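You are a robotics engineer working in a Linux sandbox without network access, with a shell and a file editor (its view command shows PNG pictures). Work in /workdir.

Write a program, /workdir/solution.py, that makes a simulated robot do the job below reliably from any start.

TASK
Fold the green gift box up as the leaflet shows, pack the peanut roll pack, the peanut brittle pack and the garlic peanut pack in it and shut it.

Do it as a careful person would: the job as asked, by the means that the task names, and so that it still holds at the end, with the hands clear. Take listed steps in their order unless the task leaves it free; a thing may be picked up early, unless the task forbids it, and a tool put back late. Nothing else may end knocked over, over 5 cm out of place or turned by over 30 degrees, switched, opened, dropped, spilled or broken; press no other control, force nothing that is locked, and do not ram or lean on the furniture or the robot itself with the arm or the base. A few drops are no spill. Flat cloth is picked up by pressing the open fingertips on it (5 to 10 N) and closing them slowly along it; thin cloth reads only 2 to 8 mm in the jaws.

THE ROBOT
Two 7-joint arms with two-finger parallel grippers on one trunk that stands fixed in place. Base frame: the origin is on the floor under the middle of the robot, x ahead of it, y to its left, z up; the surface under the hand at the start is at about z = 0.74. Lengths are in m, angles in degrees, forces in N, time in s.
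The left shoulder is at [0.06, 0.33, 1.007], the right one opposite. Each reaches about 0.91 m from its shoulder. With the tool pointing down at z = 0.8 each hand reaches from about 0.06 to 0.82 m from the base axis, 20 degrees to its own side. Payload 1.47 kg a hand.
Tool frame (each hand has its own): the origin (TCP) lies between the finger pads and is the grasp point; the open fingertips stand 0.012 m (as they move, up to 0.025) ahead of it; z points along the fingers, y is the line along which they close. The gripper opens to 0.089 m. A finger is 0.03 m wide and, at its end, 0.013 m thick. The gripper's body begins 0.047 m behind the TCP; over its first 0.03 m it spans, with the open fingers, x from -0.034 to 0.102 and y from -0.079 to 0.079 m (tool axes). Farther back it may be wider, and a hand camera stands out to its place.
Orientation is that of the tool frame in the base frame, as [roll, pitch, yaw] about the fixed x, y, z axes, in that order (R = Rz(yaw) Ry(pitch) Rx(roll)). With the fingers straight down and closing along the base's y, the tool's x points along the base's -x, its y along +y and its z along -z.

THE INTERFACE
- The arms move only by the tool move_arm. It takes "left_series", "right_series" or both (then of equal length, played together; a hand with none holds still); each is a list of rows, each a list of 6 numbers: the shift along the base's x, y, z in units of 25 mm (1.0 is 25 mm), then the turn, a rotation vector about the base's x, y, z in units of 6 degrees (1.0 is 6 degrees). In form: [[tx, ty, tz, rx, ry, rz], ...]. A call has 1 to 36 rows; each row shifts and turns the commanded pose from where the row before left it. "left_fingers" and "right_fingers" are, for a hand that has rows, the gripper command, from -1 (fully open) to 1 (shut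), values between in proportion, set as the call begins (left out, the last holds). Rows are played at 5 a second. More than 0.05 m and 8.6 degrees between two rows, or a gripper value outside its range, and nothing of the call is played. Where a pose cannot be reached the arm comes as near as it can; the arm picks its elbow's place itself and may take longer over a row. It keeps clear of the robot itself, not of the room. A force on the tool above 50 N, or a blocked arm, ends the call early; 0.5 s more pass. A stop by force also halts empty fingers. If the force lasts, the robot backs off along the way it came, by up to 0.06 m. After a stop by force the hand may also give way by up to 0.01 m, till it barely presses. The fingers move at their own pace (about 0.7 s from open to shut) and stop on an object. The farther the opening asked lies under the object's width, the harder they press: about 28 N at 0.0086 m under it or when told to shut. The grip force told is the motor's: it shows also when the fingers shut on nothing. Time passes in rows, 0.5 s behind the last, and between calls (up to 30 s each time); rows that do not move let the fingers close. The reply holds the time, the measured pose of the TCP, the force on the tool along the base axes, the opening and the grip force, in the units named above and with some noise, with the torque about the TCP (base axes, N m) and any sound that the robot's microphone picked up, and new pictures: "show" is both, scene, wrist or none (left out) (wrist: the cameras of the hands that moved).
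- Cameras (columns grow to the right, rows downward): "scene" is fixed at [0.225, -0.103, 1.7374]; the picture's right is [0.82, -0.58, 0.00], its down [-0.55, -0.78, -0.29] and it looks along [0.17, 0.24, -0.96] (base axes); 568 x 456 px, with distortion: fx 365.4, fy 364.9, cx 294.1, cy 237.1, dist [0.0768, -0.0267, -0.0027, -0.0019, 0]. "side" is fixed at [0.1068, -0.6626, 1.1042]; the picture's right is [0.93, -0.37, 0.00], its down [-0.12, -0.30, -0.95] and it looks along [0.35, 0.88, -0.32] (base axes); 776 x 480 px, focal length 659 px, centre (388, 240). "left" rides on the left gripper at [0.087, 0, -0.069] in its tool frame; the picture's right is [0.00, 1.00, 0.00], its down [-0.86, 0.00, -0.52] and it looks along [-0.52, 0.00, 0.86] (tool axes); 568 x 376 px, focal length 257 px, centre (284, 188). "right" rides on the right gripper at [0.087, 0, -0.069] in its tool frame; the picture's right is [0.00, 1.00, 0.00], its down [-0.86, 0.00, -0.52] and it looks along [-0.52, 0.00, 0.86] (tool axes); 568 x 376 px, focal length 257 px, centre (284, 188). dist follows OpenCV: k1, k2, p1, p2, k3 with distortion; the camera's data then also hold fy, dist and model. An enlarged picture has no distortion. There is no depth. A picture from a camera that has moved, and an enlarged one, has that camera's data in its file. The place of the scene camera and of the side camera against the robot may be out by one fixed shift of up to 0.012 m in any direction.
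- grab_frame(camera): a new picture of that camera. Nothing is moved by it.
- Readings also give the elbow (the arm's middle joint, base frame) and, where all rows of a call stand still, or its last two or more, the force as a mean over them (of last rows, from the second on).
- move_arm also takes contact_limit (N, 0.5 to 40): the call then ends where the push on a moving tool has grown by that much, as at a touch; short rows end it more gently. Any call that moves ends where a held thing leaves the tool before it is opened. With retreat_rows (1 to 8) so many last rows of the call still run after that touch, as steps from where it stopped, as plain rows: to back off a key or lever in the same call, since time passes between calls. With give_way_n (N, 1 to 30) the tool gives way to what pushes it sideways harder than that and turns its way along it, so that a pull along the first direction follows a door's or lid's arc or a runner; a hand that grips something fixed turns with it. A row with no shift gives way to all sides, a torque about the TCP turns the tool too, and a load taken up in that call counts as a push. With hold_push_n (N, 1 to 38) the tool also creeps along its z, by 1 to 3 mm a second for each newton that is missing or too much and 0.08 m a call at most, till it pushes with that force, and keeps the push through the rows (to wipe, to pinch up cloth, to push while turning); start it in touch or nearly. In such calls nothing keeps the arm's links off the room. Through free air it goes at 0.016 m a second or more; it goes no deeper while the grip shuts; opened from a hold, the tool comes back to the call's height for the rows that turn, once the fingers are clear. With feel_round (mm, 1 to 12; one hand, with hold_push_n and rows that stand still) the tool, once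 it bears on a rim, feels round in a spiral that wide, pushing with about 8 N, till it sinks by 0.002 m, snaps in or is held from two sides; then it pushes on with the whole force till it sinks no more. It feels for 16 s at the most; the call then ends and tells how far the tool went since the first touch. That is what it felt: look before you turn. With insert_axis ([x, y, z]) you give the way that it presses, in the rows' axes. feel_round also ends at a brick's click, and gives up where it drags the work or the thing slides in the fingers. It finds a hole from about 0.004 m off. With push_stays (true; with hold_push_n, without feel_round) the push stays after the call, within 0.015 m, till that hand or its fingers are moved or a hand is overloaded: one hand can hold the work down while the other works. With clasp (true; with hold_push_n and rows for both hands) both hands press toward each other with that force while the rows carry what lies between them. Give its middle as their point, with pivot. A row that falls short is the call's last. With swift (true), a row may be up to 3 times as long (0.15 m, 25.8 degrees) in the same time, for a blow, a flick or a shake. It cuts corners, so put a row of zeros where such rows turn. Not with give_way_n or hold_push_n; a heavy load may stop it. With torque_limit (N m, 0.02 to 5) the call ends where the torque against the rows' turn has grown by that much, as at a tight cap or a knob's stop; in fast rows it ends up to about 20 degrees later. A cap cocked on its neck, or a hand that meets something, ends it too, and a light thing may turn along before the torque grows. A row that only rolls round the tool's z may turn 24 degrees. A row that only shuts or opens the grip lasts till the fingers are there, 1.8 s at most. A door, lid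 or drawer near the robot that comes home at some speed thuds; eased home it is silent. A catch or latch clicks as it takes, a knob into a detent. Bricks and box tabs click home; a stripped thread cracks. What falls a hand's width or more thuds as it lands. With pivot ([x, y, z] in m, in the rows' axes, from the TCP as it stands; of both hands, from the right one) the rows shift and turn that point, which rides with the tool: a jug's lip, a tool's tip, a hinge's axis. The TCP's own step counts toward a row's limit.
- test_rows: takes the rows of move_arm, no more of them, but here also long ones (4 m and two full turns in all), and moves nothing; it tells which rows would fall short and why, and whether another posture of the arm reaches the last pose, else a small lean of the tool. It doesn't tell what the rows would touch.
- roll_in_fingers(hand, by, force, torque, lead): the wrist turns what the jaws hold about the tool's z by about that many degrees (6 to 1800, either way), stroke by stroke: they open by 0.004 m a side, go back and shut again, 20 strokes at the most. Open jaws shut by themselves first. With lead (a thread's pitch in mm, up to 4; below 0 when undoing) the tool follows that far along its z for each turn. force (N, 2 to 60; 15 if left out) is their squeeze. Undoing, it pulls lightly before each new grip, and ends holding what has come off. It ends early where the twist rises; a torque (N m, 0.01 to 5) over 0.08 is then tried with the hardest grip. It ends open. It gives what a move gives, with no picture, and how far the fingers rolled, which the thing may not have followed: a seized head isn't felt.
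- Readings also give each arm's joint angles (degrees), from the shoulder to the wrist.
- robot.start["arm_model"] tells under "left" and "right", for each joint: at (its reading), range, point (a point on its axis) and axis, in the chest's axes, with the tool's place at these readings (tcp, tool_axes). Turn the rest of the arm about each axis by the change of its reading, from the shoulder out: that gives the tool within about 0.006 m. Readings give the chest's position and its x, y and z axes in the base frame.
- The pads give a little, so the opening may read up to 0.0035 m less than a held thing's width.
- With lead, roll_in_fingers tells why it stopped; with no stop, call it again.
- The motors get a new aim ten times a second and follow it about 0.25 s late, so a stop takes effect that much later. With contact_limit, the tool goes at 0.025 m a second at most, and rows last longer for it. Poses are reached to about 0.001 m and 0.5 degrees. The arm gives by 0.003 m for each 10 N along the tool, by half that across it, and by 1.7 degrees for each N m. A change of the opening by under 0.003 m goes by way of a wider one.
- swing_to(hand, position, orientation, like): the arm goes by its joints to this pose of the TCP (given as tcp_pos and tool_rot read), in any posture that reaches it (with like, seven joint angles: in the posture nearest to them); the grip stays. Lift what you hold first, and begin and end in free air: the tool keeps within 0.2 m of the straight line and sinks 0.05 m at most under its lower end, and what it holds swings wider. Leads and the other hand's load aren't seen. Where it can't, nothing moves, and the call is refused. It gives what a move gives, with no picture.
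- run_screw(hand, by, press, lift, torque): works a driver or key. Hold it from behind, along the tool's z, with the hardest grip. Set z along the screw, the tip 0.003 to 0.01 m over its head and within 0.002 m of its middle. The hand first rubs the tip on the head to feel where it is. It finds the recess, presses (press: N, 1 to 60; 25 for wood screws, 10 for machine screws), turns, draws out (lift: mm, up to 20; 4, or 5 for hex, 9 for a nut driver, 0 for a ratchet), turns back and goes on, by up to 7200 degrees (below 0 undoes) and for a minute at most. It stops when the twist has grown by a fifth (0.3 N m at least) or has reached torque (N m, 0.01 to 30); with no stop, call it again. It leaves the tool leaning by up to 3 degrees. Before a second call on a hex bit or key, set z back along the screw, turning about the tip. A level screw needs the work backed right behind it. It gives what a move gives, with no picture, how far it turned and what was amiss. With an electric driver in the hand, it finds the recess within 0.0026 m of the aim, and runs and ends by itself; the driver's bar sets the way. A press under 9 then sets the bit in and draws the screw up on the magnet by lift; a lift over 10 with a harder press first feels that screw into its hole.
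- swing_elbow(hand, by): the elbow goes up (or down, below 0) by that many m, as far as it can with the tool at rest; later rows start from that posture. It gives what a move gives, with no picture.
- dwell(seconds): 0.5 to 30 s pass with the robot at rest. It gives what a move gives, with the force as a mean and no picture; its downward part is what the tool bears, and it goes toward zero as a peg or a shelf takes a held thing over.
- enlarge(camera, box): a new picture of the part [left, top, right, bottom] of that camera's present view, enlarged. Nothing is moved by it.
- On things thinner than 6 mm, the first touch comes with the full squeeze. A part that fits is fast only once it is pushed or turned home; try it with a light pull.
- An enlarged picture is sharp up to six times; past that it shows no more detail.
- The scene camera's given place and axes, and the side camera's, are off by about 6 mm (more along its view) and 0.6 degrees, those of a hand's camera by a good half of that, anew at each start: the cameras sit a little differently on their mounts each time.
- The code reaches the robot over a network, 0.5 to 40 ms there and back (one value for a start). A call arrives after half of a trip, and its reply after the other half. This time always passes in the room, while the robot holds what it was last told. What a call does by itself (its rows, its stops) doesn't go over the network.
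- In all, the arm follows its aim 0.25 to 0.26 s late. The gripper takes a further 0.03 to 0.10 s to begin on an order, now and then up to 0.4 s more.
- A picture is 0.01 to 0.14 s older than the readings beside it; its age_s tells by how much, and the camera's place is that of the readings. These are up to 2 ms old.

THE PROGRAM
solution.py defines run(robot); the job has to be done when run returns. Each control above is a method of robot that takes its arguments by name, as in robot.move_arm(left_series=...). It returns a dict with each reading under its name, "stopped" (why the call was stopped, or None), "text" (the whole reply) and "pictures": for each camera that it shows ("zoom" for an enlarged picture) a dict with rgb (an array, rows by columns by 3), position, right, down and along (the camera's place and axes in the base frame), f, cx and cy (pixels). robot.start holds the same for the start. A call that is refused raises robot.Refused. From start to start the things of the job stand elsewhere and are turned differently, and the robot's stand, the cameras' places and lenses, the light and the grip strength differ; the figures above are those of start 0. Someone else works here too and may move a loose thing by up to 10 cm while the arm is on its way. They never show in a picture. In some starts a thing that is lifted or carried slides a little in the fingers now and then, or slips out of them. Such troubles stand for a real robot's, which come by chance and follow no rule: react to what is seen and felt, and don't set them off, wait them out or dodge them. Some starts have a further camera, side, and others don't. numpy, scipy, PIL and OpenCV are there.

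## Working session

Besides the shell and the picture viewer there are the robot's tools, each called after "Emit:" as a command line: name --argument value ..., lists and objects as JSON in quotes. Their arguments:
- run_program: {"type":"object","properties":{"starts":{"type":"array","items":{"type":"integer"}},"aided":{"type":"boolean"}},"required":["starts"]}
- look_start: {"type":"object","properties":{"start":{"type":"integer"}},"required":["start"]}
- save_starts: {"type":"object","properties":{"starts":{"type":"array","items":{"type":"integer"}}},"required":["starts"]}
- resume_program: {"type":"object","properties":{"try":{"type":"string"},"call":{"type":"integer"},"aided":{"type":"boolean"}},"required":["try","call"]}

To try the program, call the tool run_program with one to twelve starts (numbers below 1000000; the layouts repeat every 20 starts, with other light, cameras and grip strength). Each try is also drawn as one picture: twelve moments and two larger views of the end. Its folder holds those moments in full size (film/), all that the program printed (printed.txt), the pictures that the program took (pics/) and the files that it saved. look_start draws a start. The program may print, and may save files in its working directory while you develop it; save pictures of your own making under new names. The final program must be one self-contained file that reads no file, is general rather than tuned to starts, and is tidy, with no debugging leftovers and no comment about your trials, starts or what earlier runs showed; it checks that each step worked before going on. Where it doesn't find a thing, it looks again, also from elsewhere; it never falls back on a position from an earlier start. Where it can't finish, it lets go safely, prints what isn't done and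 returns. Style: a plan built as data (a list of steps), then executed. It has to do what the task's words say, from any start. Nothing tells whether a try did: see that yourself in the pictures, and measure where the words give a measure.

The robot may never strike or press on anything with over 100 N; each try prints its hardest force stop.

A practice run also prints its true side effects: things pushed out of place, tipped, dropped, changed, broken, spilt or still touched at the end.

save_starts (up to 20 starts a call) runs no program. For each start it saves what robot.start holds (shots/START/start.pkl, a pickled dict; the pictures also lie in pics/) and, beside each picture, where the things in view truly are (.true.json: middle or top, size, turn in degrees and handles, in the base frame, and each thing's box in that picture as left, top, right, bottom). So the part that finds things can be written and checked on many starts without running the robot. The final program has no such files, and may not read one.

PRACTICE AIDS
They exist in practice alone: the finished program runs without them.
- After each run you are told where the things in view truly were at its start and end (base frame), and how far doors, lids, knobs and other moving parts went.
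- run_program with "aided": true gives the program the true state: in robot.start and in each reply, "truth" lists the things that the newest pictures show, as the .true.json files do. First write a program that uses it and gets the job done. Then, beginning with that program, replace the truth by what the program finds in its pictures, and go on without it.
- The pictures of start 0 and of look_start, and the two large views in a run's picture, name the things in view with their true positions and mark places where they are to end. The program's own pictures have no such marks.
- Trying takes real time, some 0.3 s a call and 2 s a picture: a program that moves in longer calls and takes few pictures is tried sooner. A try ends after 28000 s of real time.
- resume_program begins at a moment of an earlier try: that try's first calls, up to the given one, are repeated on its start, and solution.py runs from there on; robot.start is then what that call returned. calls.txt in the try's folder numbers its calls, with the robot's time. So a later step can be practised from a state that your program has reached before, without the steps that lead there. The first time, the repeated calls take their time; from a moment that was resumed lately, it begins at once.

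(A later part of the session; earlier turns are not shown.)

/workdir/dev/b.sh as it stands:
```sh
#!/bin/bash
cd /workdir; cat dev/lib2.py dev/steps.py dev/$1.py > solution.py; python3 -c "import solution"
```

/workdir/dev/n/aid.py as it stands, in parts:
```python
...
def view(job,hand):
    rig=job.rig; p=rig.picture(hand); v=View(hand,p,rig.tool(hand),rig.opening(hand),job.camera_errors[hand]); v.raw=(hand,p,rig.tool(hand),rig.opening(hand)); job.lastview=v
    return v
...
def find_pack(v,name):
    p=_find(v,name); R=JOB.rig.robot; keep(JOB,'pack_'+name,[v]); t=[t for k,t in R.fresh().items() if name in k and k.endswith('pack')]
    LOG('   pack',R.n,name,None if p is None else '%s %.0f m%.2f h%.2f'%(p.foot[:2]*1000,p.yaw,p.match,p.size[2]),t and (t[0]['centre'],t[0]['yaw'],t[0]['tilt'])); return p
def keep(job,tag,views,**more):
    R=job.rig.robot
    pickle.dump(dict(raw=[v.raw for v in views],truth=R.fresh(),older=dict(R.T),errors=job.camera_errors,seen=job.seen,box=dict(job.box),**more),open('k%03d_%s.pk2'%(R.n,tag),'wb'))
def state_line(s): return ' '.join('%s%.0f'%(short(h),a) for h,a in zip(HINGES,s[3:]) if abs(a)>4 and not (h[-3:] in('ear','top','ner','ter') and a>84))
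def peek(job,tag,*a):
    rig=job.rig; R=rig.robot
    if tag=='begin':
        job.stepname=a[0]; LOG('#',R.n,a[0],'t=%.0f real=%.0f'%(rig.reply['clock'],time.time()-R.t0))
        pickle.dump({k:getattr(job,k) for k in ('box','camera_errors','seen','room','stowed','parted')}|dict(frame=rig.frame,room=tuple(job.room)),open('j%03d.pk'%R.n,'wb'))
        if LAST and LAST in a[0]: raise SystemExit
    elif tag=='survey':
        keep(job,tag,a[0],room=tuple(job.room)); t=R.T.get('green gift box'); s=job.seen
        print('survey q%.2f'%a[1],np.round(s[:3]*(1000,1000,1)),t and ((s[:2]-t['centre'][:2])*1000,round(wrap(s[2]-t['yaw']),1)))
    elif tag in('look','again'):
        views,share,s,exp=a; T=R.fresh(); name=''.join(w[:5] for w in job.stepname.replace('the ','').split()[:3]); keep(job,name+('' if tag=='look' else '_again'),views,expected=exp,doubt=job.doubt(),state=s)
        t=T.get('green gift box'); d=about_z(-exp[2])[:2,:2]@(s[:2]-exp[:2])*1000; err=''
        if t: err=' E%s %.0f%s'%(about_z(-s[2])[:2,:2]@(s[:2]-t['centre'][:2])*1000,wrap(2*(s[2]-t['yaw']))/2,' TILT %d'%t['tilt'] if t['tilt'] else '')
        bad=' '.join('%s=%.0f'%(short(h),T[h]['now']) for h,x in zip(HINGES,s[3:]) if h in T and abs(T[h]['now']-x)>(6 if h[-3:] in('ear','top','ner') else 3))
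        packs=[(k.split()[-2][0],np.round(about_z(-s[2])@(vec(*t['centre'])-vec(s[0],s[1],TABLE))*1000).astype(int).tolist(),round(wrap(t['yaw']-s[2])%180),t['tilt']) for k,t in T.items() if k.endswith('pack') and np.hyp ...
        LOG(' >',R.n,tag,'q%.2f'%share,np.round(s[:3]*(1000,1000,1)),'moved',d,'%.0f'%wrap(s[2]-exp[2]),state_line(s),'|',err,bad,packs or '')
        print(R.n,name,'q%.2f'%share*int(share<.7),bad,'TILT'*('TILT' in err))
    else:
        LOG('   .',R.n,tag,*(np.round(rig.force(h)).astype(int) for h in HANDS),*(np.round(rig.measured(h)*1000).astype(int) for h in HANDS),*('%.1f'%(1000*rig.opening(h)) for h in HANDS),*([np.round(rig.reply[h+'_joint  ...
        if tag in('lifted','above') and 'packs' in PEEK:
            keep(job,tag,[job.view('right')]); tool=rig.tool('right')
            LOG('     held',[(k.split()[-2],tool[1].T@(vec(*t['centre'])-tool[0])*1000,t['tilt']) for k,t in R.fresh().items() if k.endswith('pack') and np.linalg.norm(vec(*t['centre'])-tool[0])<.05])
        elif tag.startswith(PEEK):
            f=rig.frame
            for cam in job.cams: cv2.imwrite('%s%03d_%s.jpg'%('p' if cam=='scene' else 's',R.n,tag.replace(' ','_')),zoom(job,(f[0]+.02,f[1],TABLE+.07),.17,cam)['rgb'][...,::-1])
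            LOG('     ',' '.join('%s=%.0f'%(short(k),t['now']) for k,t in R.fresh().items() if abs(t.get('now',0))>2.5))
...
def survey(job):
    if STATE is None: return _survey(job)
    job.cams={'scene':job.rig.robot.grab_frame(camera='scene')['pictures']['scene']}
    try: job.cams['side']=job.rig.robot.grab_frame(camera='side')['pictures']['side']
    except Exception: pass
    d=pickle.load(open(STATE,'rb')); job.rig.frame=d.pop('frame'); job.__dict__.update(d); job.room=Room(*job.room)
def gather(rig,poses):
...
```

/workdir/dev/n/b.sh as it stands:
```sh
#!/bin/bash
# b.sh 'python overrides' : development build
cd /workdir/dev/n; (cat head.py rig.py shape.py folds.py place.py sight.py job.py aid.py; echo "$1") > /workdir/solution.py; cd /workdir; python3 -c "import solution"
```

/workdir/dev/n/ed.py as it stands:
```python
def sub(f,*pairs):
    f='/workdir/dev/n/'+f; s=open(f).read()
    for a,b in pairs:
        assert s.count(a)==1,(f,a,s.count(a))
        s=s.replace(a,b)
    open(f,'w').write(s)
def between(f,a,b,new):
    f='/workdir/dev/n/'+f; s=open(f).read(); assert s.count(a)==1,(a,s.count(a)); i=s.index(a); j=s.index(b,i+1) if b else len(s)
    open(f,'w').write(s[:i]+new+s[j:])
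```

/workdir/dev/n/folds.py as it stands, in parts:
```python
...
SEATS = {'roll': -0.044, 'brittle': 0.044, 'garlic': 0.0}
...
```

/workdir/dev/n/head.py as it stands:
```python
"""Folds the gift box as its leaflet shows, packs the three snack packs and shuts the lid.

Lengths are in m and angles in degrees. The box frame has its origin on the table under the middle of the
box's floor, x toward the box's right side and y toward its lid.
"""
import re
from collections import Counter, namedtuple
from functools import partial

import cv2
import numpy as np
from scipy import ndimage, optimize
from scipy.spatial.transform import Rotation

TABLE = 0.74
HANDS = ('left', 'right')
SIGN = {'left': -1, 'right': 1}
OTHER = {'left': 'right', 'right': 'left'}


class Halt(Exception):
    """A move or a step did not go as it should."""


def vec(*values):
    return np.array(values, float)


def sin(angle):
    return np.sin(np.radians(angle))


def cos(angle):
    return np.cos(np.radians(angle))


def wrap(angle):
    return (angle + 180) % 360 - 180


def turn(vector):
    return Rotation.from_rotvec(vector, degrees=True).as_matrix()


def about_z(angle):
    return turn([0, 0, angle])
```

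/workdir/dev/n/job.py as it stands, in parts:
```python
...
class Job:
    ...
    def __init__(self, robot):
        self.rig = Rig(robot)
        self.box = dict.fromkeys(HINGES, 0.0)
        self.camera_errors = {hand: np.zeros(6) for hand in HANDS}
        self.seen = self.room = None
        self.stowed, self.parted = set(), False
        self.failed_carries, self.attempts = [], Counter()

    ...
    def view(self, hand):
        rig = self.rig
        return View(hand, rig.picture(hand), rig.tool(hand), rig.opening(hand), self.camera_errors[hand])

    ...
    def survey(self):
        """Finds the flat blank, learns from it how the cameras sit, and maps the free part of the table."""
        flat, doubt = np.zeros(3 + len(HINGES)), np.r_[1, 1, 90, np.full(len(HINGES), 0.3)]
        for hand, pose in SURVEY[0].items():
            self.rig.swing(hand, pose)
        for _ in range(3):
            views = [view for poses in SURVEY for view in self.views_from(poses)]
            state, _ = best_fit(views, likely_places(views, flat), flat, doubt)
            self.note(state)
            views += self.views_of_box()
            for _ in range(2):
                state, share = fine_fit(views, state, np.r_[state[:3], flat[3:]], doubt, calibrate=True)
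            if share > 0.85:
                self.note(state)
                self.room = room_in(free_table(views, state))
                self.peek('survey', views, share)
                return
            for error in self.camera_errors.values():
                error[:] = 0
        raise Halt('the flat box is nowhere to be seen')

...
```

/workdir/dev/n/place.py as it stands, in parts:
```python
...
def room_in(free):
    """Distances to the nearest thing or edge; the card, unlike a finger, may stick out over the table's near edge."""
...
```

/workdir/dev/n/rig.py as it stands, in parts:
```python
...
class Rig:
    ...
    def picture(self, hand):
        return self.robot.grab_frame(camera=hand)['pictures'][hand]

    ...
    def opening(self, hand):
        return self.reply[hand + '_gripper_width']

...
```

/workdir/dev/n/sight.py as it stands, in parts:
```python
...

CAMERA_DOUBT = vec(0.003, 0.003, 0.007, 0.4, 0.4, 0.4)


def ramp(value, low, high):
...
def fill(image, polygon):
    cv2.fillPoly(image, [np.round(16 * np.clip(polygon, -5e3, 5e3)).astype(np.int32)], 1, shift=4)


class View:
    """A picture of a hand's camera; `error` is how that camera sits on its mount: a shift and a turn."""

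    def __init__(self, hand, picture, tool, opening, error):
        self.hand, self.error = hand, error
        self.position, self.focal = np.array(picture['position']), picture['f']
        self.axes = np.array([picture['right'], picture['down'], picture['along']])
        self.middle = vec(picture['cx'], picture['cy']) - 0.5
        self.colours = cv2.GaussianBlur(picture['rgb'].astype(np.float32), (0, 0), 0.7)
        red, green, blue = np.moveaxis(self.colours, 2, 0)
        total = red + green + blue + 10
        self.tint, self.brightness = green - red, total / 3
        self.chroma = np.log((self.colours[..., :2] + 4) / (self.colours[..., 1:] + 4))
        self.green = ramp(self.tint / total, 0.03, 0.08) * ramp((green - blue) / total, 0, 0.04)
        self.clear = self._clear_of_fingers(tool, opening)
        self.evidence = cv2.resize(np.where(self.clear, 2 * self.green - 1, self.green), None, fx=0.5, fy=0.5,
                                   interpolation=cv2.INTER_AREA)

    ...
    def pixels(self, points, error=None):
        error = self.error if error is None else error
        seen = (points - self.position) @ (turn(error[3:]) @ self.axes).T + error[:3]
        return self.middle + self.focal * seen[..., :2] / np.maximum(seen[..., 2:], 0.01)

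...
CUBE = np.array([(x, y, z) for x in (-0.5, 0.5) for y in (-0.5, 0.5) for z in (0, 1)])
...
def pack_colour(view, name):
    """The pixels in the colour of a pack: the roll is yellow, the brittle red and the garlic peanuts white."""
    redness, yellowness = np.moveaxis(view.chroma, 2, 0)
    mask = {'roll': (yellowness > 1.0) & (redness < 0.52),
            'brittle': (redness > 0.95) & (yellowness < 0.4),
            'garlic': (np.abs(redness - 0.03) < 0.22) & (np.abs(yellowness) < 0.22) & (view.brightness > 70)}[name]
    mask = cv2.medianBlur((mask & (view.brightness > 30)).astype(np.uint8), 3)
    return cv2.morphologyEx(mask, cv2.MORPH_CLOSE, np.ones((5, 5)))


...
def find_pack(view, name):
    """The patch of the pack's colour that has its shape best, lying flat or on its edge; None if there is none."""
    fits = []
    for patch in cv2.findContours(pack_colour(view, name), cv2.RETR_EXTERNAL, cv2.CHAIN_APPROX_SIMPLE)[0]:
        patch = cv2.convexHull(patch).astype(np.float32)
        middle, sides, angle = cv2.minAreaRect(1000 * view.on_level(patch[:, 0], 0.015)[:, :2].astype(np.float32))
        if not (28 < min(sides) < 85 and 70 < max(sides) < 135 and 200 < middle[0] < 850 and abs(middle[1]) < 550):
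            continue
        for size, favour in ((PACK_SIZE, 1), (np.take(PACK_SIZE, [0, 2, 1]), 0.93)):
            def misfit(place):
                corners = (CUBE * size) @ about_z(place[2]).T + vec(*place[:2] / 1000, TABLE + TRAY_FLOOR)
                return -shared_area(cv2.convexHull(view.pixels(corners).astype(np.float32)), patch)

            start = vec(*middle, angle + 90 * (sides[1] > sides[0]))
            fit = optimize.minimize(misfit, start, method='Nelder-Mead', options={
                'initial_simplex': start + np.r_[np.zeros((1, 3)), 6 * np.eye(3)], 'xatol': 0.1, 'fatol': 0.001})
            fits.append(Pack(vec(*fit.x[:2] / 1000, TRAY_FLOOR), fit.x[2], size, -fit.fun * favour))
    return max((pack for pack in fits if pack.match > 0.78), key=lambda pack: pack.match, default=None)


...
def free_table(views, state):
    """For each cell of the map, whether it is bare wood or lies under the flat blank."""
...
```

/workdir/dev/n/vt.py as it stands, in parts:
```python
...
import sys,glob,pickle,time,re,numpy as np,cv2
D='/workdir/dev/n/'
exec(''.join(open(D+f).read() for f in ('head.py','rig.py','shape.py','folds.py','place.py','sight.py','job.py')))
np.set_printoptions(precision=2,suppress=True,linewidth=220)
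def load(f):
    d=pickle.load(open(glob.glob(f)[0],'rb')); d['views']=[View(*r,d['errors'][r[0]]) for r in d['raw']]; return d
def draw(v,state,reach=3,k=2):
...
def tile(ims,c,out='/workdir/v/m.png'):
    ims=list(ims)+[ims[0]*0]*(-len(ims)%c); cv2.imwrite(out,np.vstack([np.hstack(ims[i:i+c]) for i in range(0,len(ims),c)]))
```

```bash
cd /workdir; ls runs/058_start0 runs/058_start6 | head -50; cat > /tmp/a.py <<'E'
exec(open('dev/n/vt.py').read())
ims=[]
for f in ['runs/058_start0/k*pack_roll.pk2','runs/058_start6/k*pack_roll.pk2','runs/058_start0/k*pack_brittle.pk2','runs/058_start3/k*pack_roll.pk2']:
    g=sorted(glob.glob(f))
    if not g: continue
    d=load(g[0]); v=d['views'][0]; ims.append(np.clip(v.colours,0,255).astype('u1')[...,::-1])
tile(ims,2)
E
python3 /tmp/a.py; ls -d runs/058*
```

```text
runs/058_start0:
calls.txt
film
film.png
k015_survey.pk2
k018_pack_roll.pk2
k020_pack_roll.pk2
k022_pack_roll.pk2
k025_pack_roll.pk2
k027_pack_brittle.pk2
k029_pack_brittle.pk2
k031_pack_brittle.pk2
k034_pack_brittle.pk2
k037_pack_brittle.pk2
log.txt
pics
printed.txt
solution.py

runs/058_start6:
calls.txt
film
film.png
k015_survey.pk2
k018_pack_roll.pk2
k020_pack_roll.pk2
k022_pack_roll.pk2
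k024_pack_brittle.pk2
k026_pack_garlic.pk2
log.txt
pics
printed.txt
solution.py
runs/058_start0
runs/058_start1
runs/058_start10
runs/058_start11
runs/058_start13
runs/058_start15
runs/058_start16
runs/058_start3
runs/058_start4
runs/058_start6
runs/058_start7
runs/058_start9
```

View /workdir/v/m.png

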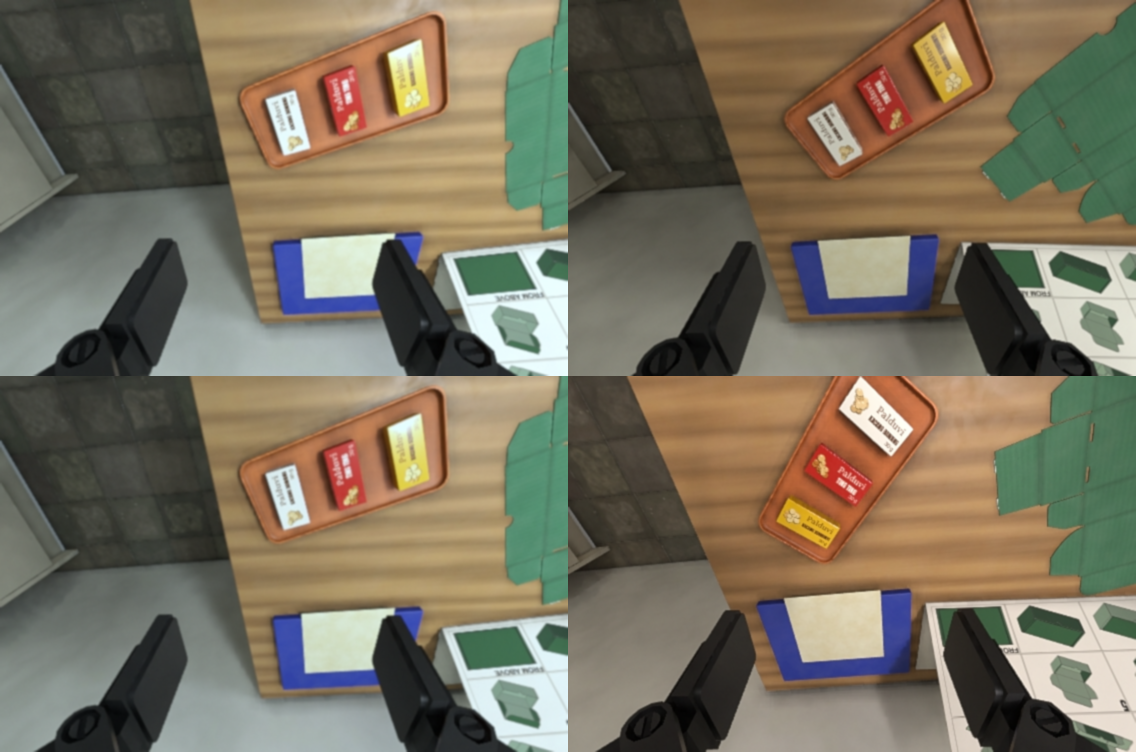

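```bash
cd /workdir; cat > /tmp/a.py <<'E'
exec(open('dev/n/vt.py').read())
def hs(c):
    r,g,b=np.moveaxis(c,-1,0); h=np.degrees(np.arctan2(np.sqrt(3)*(g-b),2*r-g-b)); s=1-c.min(-1)/(c.max(-1)+1); return h,s
for s in (0,1,3,4,6,7,9,10,11,13,15,16):
    sv=load(f'runs/058_start{s}/k*survey.pk2')
    vs=[v for v in sv['views'] if v.hand=='right']
    card=np.median(np.concatenate([v.colours[(v.green>.9)] for v in vs]),axis=0)
    gain=vec(0.67,1,0.735)/(card/card[1])
    d=load(sorted(glob.glob(f'runs/058_start{s}/k*pack_roll.pk2'))[0]); v=d['views'][0]
    out=f'{s:2d} card {card.round()} '
    c=v.colours*gain; H,S=hs(c)
    allm=np.zeros(H.shape,np.uint8)
    for k,t in d['truth'].items():
        if k.endswith('pack'):
            P=(CUBE[1::2]*vec(.078,.034,0))@about_z(t['yaw']).T+vec(*t['centre'])+vec(0,0,.01)
            m=np.zeros(H.shape,np.uint8); fill(m,cv2.convexHull(v.pixels(P).astype('f4'))[:,0]); allm|=m; m=m>0
            out+='|%s h%s s%s v%.0f'%(k.split()[-2][:3],np.percentile(H[m],[25,50,75]).round().astype(int),np.percentile(S[m],[25,50,75]).round(2),np.median(c[m].max(-1)))
    ring=(cv2.dilate(allm,np.ones((21,21)))>0)&~(cv2.dilate(allm,np.ones((15,15)))>0)
    out+='|ring h%s s%.2f'%(np.percentile(H[ring],[10,50,90]).round().astype(int),np.median(S[ring]))
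    w=(slice(180,230),slice(300,420)); out+='|wood h%s s%.2f'%(np.percentile(H[w],[25,50,75]).round().astype(int),np.median(S[w]))
    print(out)
E
python3 /tmp/a.py
```

```text
 0 card [ 73. 122.  97.] |rol h[42 45 46] s[0.35 0.5  0.62] v266|bri h[3 4 7] s[0.51 0.66 0.73] v229|pea h[32 35 37] s[0.1  0.12 0.15] v255|ring h[18 19 20] s0.62|wood h[31 31 32] s0.51
 1 card [ 84. 119.  82.] |rol h[50 55 55] s[0.81 0.85 0.88] v242|bri h[3 4 9] s[0.47 0.67 0.73] v239|pea h[-148 -144   37] s[0.07 0.1  0.12] v263|ring h[19 20 21] s0.60|wood h[31 33 34] s0.49
 3 card [ 68. 102.  76.] |rol h[43 44 45] s[0.79 0.83 0.86] v215|bri h[3 4 8] s[0.57 0.76 0.81] v193|pea h[36 40 45] s[0.1  0.11 0.17] v250|ring h[19 19 20] s0.68|wood h[30 31 32] s0.51
 4 card [ 88. 130.  92.] |rol h[44 45 46] s[0.78 0.82 0.85] v241|bri h[3 5 8] s[0.56 0.75 0.8 ] v205|pea h[34 36 38] s[0.09 0.1  0.17] v246|ring h[19 20 21] s0.69|wood h[ 31  32 131] s0.50
 6 card [ 66. 103.  77.] |rol h[39 41 42] s[0.44 0.58 0.66] v214|bri h[3 4 8] s[0.55 0.72 0.77] v169|pea h[34 36 38] s[0.13 0.14 0.18] v199|ring h[17 18 20] s0.63|wood h[30 31 32] s0.52
 7 card [ 80. 123.  92.] |rol h[44 46 46] s[0.83 0.87 0.9 ] v225|bri h[3 4 7] s[0.55 0.71 0.77] v202|pea h[28 30 32] s[0.1  0.12 0.16] v235|ring h[18 19 20] s0.63|wood h[31 32 33] s0.50
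 9 card [ 82. 124.  93.] |rol h[43 44 45] s[0.77 0.81 0.84] v220|bri h[4 5 9] s[0.56 0.7  0.75] v183|pea h[32 35 37] s[0.13 0.15 0.2 ] v208|ring h[19 20 29] s0.71|wood h[30 32 54] s0.51
10 card [66. 96. 64.] |rol h[42 44 44] s[0.76 0.8  0.85] v222|bri h[4 5 7] s[0.56 0.72 0.74] v187|pea h[30 32 34] s[0.12 0.13 0.2 ] v225|ring h[18 18 20] s0.66|wood h[29 30 31] s0.52
11 card [71. 99. 70.] |rol h[42 44 45] s[0.77 0.81 0.84] v180|bri h[4 5 8] s[0.57 0.73 0.76] v153|pea h[34 37 39] s[0.12 0.13 0.2 ] v186|ring h[19 20 22] s0.72|wood h[29 30 31] s0.53
13 card [ 79. 122.  86.] |rol h[43 44 45] s[0.79 0.83 0.85] v226|bri h[4 5 8] s[0.57 0.75 0.79] v188|pea h[33 36 38] s[0.11 0.12 0.18] v231|ring h[20 20 22] s0.70|wood h[ 32 129 131] s0.35
15 card [ 73. 116.  88.] |rol h[42 43 44] s[0.78 0.82 0.84] v211|bri h[3 5 8] s[0.56 0.73 0.77] v169|pea h[32 35 36] s[0.14 0.16 0.2 ] v190|ring h[19 20 29] s0.71|wood h[30 31 32] s0.52
16 card [61. 93. 67.] |rol h[42 44 45] s[0.83 0.88 0.91] v185|bri h[4 5 8] s[0.58 0.73 0.77] v153|pea h[29 32 33] s[0.14 0.16 0.22] v182|ring h[18 19 21] s0.72|wood h[29 30 31] s0.53
```

```bash
cd /workdir; cat > /tmp/e.py <<'E'
import sys; sys.path.insert(0,'/workdir/dev/n'); from ed import *
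sub('sight.py',
('''class View:
    """A picture of a hand's camera; `error` is how that camera sits on its mount: a shift and a turn."""

    def __init__(self, hand, picture, tool, opening, error):
        self.hand, self.error = hand, error
''','''class Camera:
    """How a hand's camera sits on its mount, as a shift and a turn, and the gains that take out its colour cast."""

    def __init__(self):
        self.error, self.gains = np.zeros(6), np.ones(3)

    def balance(self, views):
        card = np.median(np.concatenate([view.colours[view.green > 0.9] for view in views]), axis=0)
        self.gains = CARD_COLOUR * card[1] / card


class View:
    """A picture of a hand's camera."""

    def __init__(self, hand, picture, tool, opening, camera):
        self.hand, self.error = hand, camera.error
'''),
("picture['rgb'].astype(np.float32), (0, 0), 0.7)","(picture['rgb'] * camera.gains).astype(np.float32), (0, 0), 0.7)"),
("CAMERA_DOUBT = vec(0.003, 0.003, 0.007, 0.4, 0.4, 0.4)\n","CAMERA_DOUBT = vec(0.003, 0.003, 0.007, 0.4, 0.4, 0.4)\nCARD_COLOUR = vec(0.67, 1, 0.735)\n"),
)
between('sight.py',"    redness, yellowness = np.moveaxis","    mask = cv2.medianBlur",'''    hue, saturation, _ = np.moveaxis(cv2.cvtColor(view.colours, cv2.COLOR_RGB2HSV), 2, 0)
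    mask = {'roll': (hue > 36) & (hue < 66) & (saturation > 0.3),
            'brittle': (np.abs(wrap(hue + 4)) < 15) & (saturation > 0.4),
            'garlic': (saturation < 0.25) & (view.brightness > 80)}[name]
''')
sub('job.py',
("self.camera_errors = {hand: np.zeros(6) for hand in HANDS}","self.cameras = {hand: Camera() for hand in HANDS}"),
("rig.opening(hand), self.camera_errors[hand])","rig.opening(hand), self.cameras[hand])"),
("""                self.room = room_in(free_table(views, state))
""","""                self.room = room_in(free_table(views, state))
                for hand, camera in self.cameras.items():
                    camera.balance([view for view in views if view.hand == hand])
"""),
("""            for error in self.camera_errors.values():
                error[:] = 0
""","""            self.cameras = {hand: Camera() for hand in HANDS}
"""))
sub('aid.py',
("job.camera_errors[hand]); v.raw","job.cameras[hand]); v.raw"),
("errors=job.camera_errors,","errors={h:c.error for h,c in job.cameras.items()},gains={h:c.gains for h,c in job.cameras.items()},"),
("('box','camera_errors','seen','room','stowed','parted')}|dict(frame","('box','seen','room','stowed','parted')}|dict(cameras={h:c.__dict__ for h,c in job.cameras.items()},frame"),
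("job.rig.frame=d.pop('frame'); job.__dict__","job.rig.frame=d.pop('frame'); [job.cameras[h].__dict__.update(c) for h,c in d.pop('cameras').items()]; job.__dict__"))
sub('vt.py',("d['views']=[View(*r,d['errors'][r[0]]) for r in d['raw']]; return d","""d['cams']={h:Camera() for h in HANDS}
    for h,c in d['cams'].items(): c.error=d['errors'][h]; c.gains=gains if gains is not None else d['gains'][h] if 'gains' in d else np.ones(3)
    d['views']=[View(*r,d['cams'][r[0]]) for r in d['raw']]; return d"""),("def load(f):","def load(f,gains=None):"))
E
python3 /tmp/e.py; cat dev/n/ed.py; cat > /tmp/a.py <<'E'
exec(open('dev/n/vt.py').read())
for s in (0,1,3,4,6,7,9,10,11,13,15,16):
    sv=load(f'runs/058_start{s}/k*survey.pk2'); c=Camera(); c.balance([v for v in sv['views'] if v.hand=='right'])
    d=load(sorted(glob.glob(f'runs/058_start{s}/k*pack_roll.pk2'))[0],c.gains); v=d['views'][0]; out=f'{s:2d}'
    for n in SEATS:
        p=find_pack(v,n); t=[t for k,t in d['truth'].items() if n in k and k.endswith('pack')]
        out+=' | %s %s'%(n,None if p is None else 'm%.2f h%.2f e%s %.0f'%(p.match,p.size[2],((p.foot[:2]-t[0]['centre'][:2])*1000).round(1),wrap(2*(p.yaw-t[0]['yaw']))/2))
    print(out)
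E
python3 /tmp/a.py
```

```text
def sub(f,*pairs):
    f='/workdir/dev/n/'+f; s=open(f).read()
    for a,b in pairs:
        assert s.count(a)==1,(f,a,s.count(a))
        s=s.replace(a,b)
    open(f,'w').write(s)
def between(f,a,b,new):
    f='/workdir/dev/n/'+f; s=open(f).read(); assert s.count(a)==1,(a,s.count(a)); i=s.index(a); j=s.index(b,i+1) if b else len(s)
    open(f,'w').write(s[:i]+new+s[j:])
 0 | roll m0.79 h0.02 e[6.7 2.2] 0 | brittle m0.96 h0.02 e[ 0.2 -0.1] -0 | garlic m0.94 h0.02 e[1.8 0.2] 0
 1 | roll m0.95 h0.02 e[-0.7  0.6] -0 | brittle m0.97 h0.02 e[0.8 0.1] 0 | garlic m0.90 h0.02 e[0.2 1.6] 1
 3 | roll m0.93 h0.02 e[ 4.1 -1.5] -1 | brittle m0.97 h0.02 e[ 2.1 -0.5] -1 | garlic m0.98 h0.02 e[ 2.1 -0.7] -1
 4 | roll m0.88 h0.04 e[-3.5 -0.7] 0 | brittle m0.92 h0.02 e[ 2.  -1.4] 1 | garlic m0.96 h0.02 e[ 0.8 -0.6] 0
 6 | roll m0.92 h0.02 e[0.5 1.9] 2 | brittle m0.94 h0.02 e[0.8 1.5] -0 | garlic m0.91 h0.02 e[2.5 0.9] -2
 7 | roll m0.96 h0.02 e[ 0.1 -0.5] -0 | brittle m0.93 h0.02 e[1.9 1.3] -0 | garlic m0.85 h0.04 e[-0.5 -3. ] -1
 9 | roll m0.93 h0.02 e[ 1.9 -0.3] -0 | brittle m0.90 h0.02 e[ 0.9 -1. ] -3 | garlic m0.83 h0.02 e[ 4.9 -2.5] -5
10 | roll m0.97 h0.02 e[-0.6  0.6] -0 | brittle m0.94 h0.02 e[ 0.9 -0.5] -0 | garlic m0.88 h0.02 e[ 3.3 -0.1] -1
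11 | roll m0.90 h0.02 e[3.7 1. ] 1 | brittle m0.93 h0.02 e[2.  1.3] -0 | garlic m0.93 h0.02 e[1.6 1.3] 0
13 | roll m0.88 h0.02 e[3.8 0.7] 0 | brittle m0.92 h0.02 e[ 0.7 -0.3] 1 | garlic m0.96 h0.02 e[ 0. -1.] -0
15 | roll m0.86 h0.02 e[ 2.5 -1.4] 5 | brittle m0.92 h0.02 e[-0.4 -0.5] 2 | garlic m0.94 h0.02 e[-0.4 -0.7] -0
16 | roll m0.93 h0.02 e[-0.6  0.3] 0 | brittle m0.91 h0.02 e[ 1.8 -0.2] 1 | garlic m0.87 h0.02 e[ 2.8 -0.5] 0
```

```bash
cd /workdir; cat > /tmp/a.py <<'E'
exec(open('dev/n/vt.py').read())
ims=[]
for s,n in ((0,'roll'),(4,'roll'),(15,'roll'),(13,'roll'),(7,'garlic'),(9,'garlic'),(16,'garlic'),(9,'brittle')):
    sv=load(f'runs/058_start{s}/k*survey.pk2'); c=Camera(); c.balance([v for v in sv['views'] if v.hand=='right'])
    d=load(sorted(glob.glob(f'runs/058_start{s}/k*pack_roll.pk2'))[0],c.gains); v=d['views'][0]
    t=[t for k,t in d['truth'].items() if n in k and k.endswith('pack')][0]; u=v.pixels(vec(*t['centre'])).astype(int)
    im=cv2.resize(np.clip(v.colours,0,255).astype('u1')[...,::-1],None,fx=3,fy=3,interpolation=cv2.INTER_CUBIC)
    m=cv2.resize(pack_colour(v,n),None,fx=3,fy=3,interpolation=cv2.INTER_NEAREST)
    cv2.drawContours(im,cv2.findContours(m,cv2.RETR_EXTERNAL,cv2.CHAIN_APPROX_SIMPLE)[0],-1,(255,0,0),1)
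    im=np.pad(im,((150,150),(150,150),(0,0))); ims.append(im[u[1]*3:u[1]*3+300,u[0]*3:u[0]*3+300])
tile(ims,4)
E
python3 /tmp/a.py
```

```text
(no output)
```

View /workdir/v/m.png

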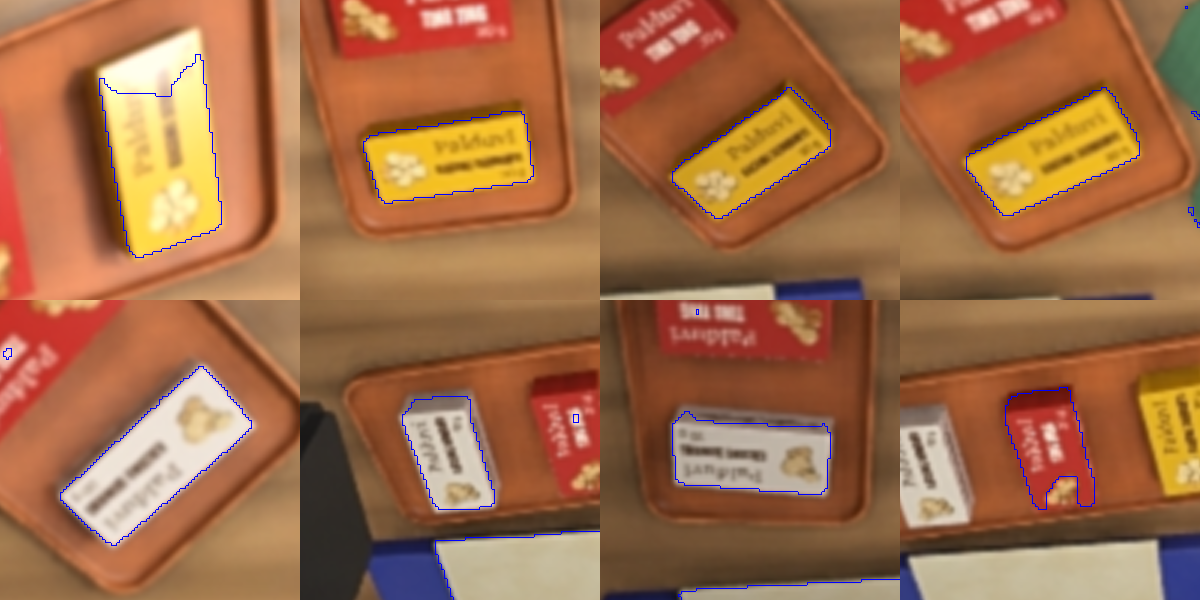

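```bash
cd /workdir; cat > /tmp/e.py <<'E'
import sys; sys.path.insert(0,'/workdir/dev/n'); from ed import *
sub('sight.py',("[0, 2, 1]), 0.93)","[0, 2, 1]), 0.85)"),("pack.match > 0.78","pack.match > 0.72"))
E
python3 /tmp/e.py; dev/n/b.sh "PEEK=('halt','packs','let go')"
```

```text
(no output)
```

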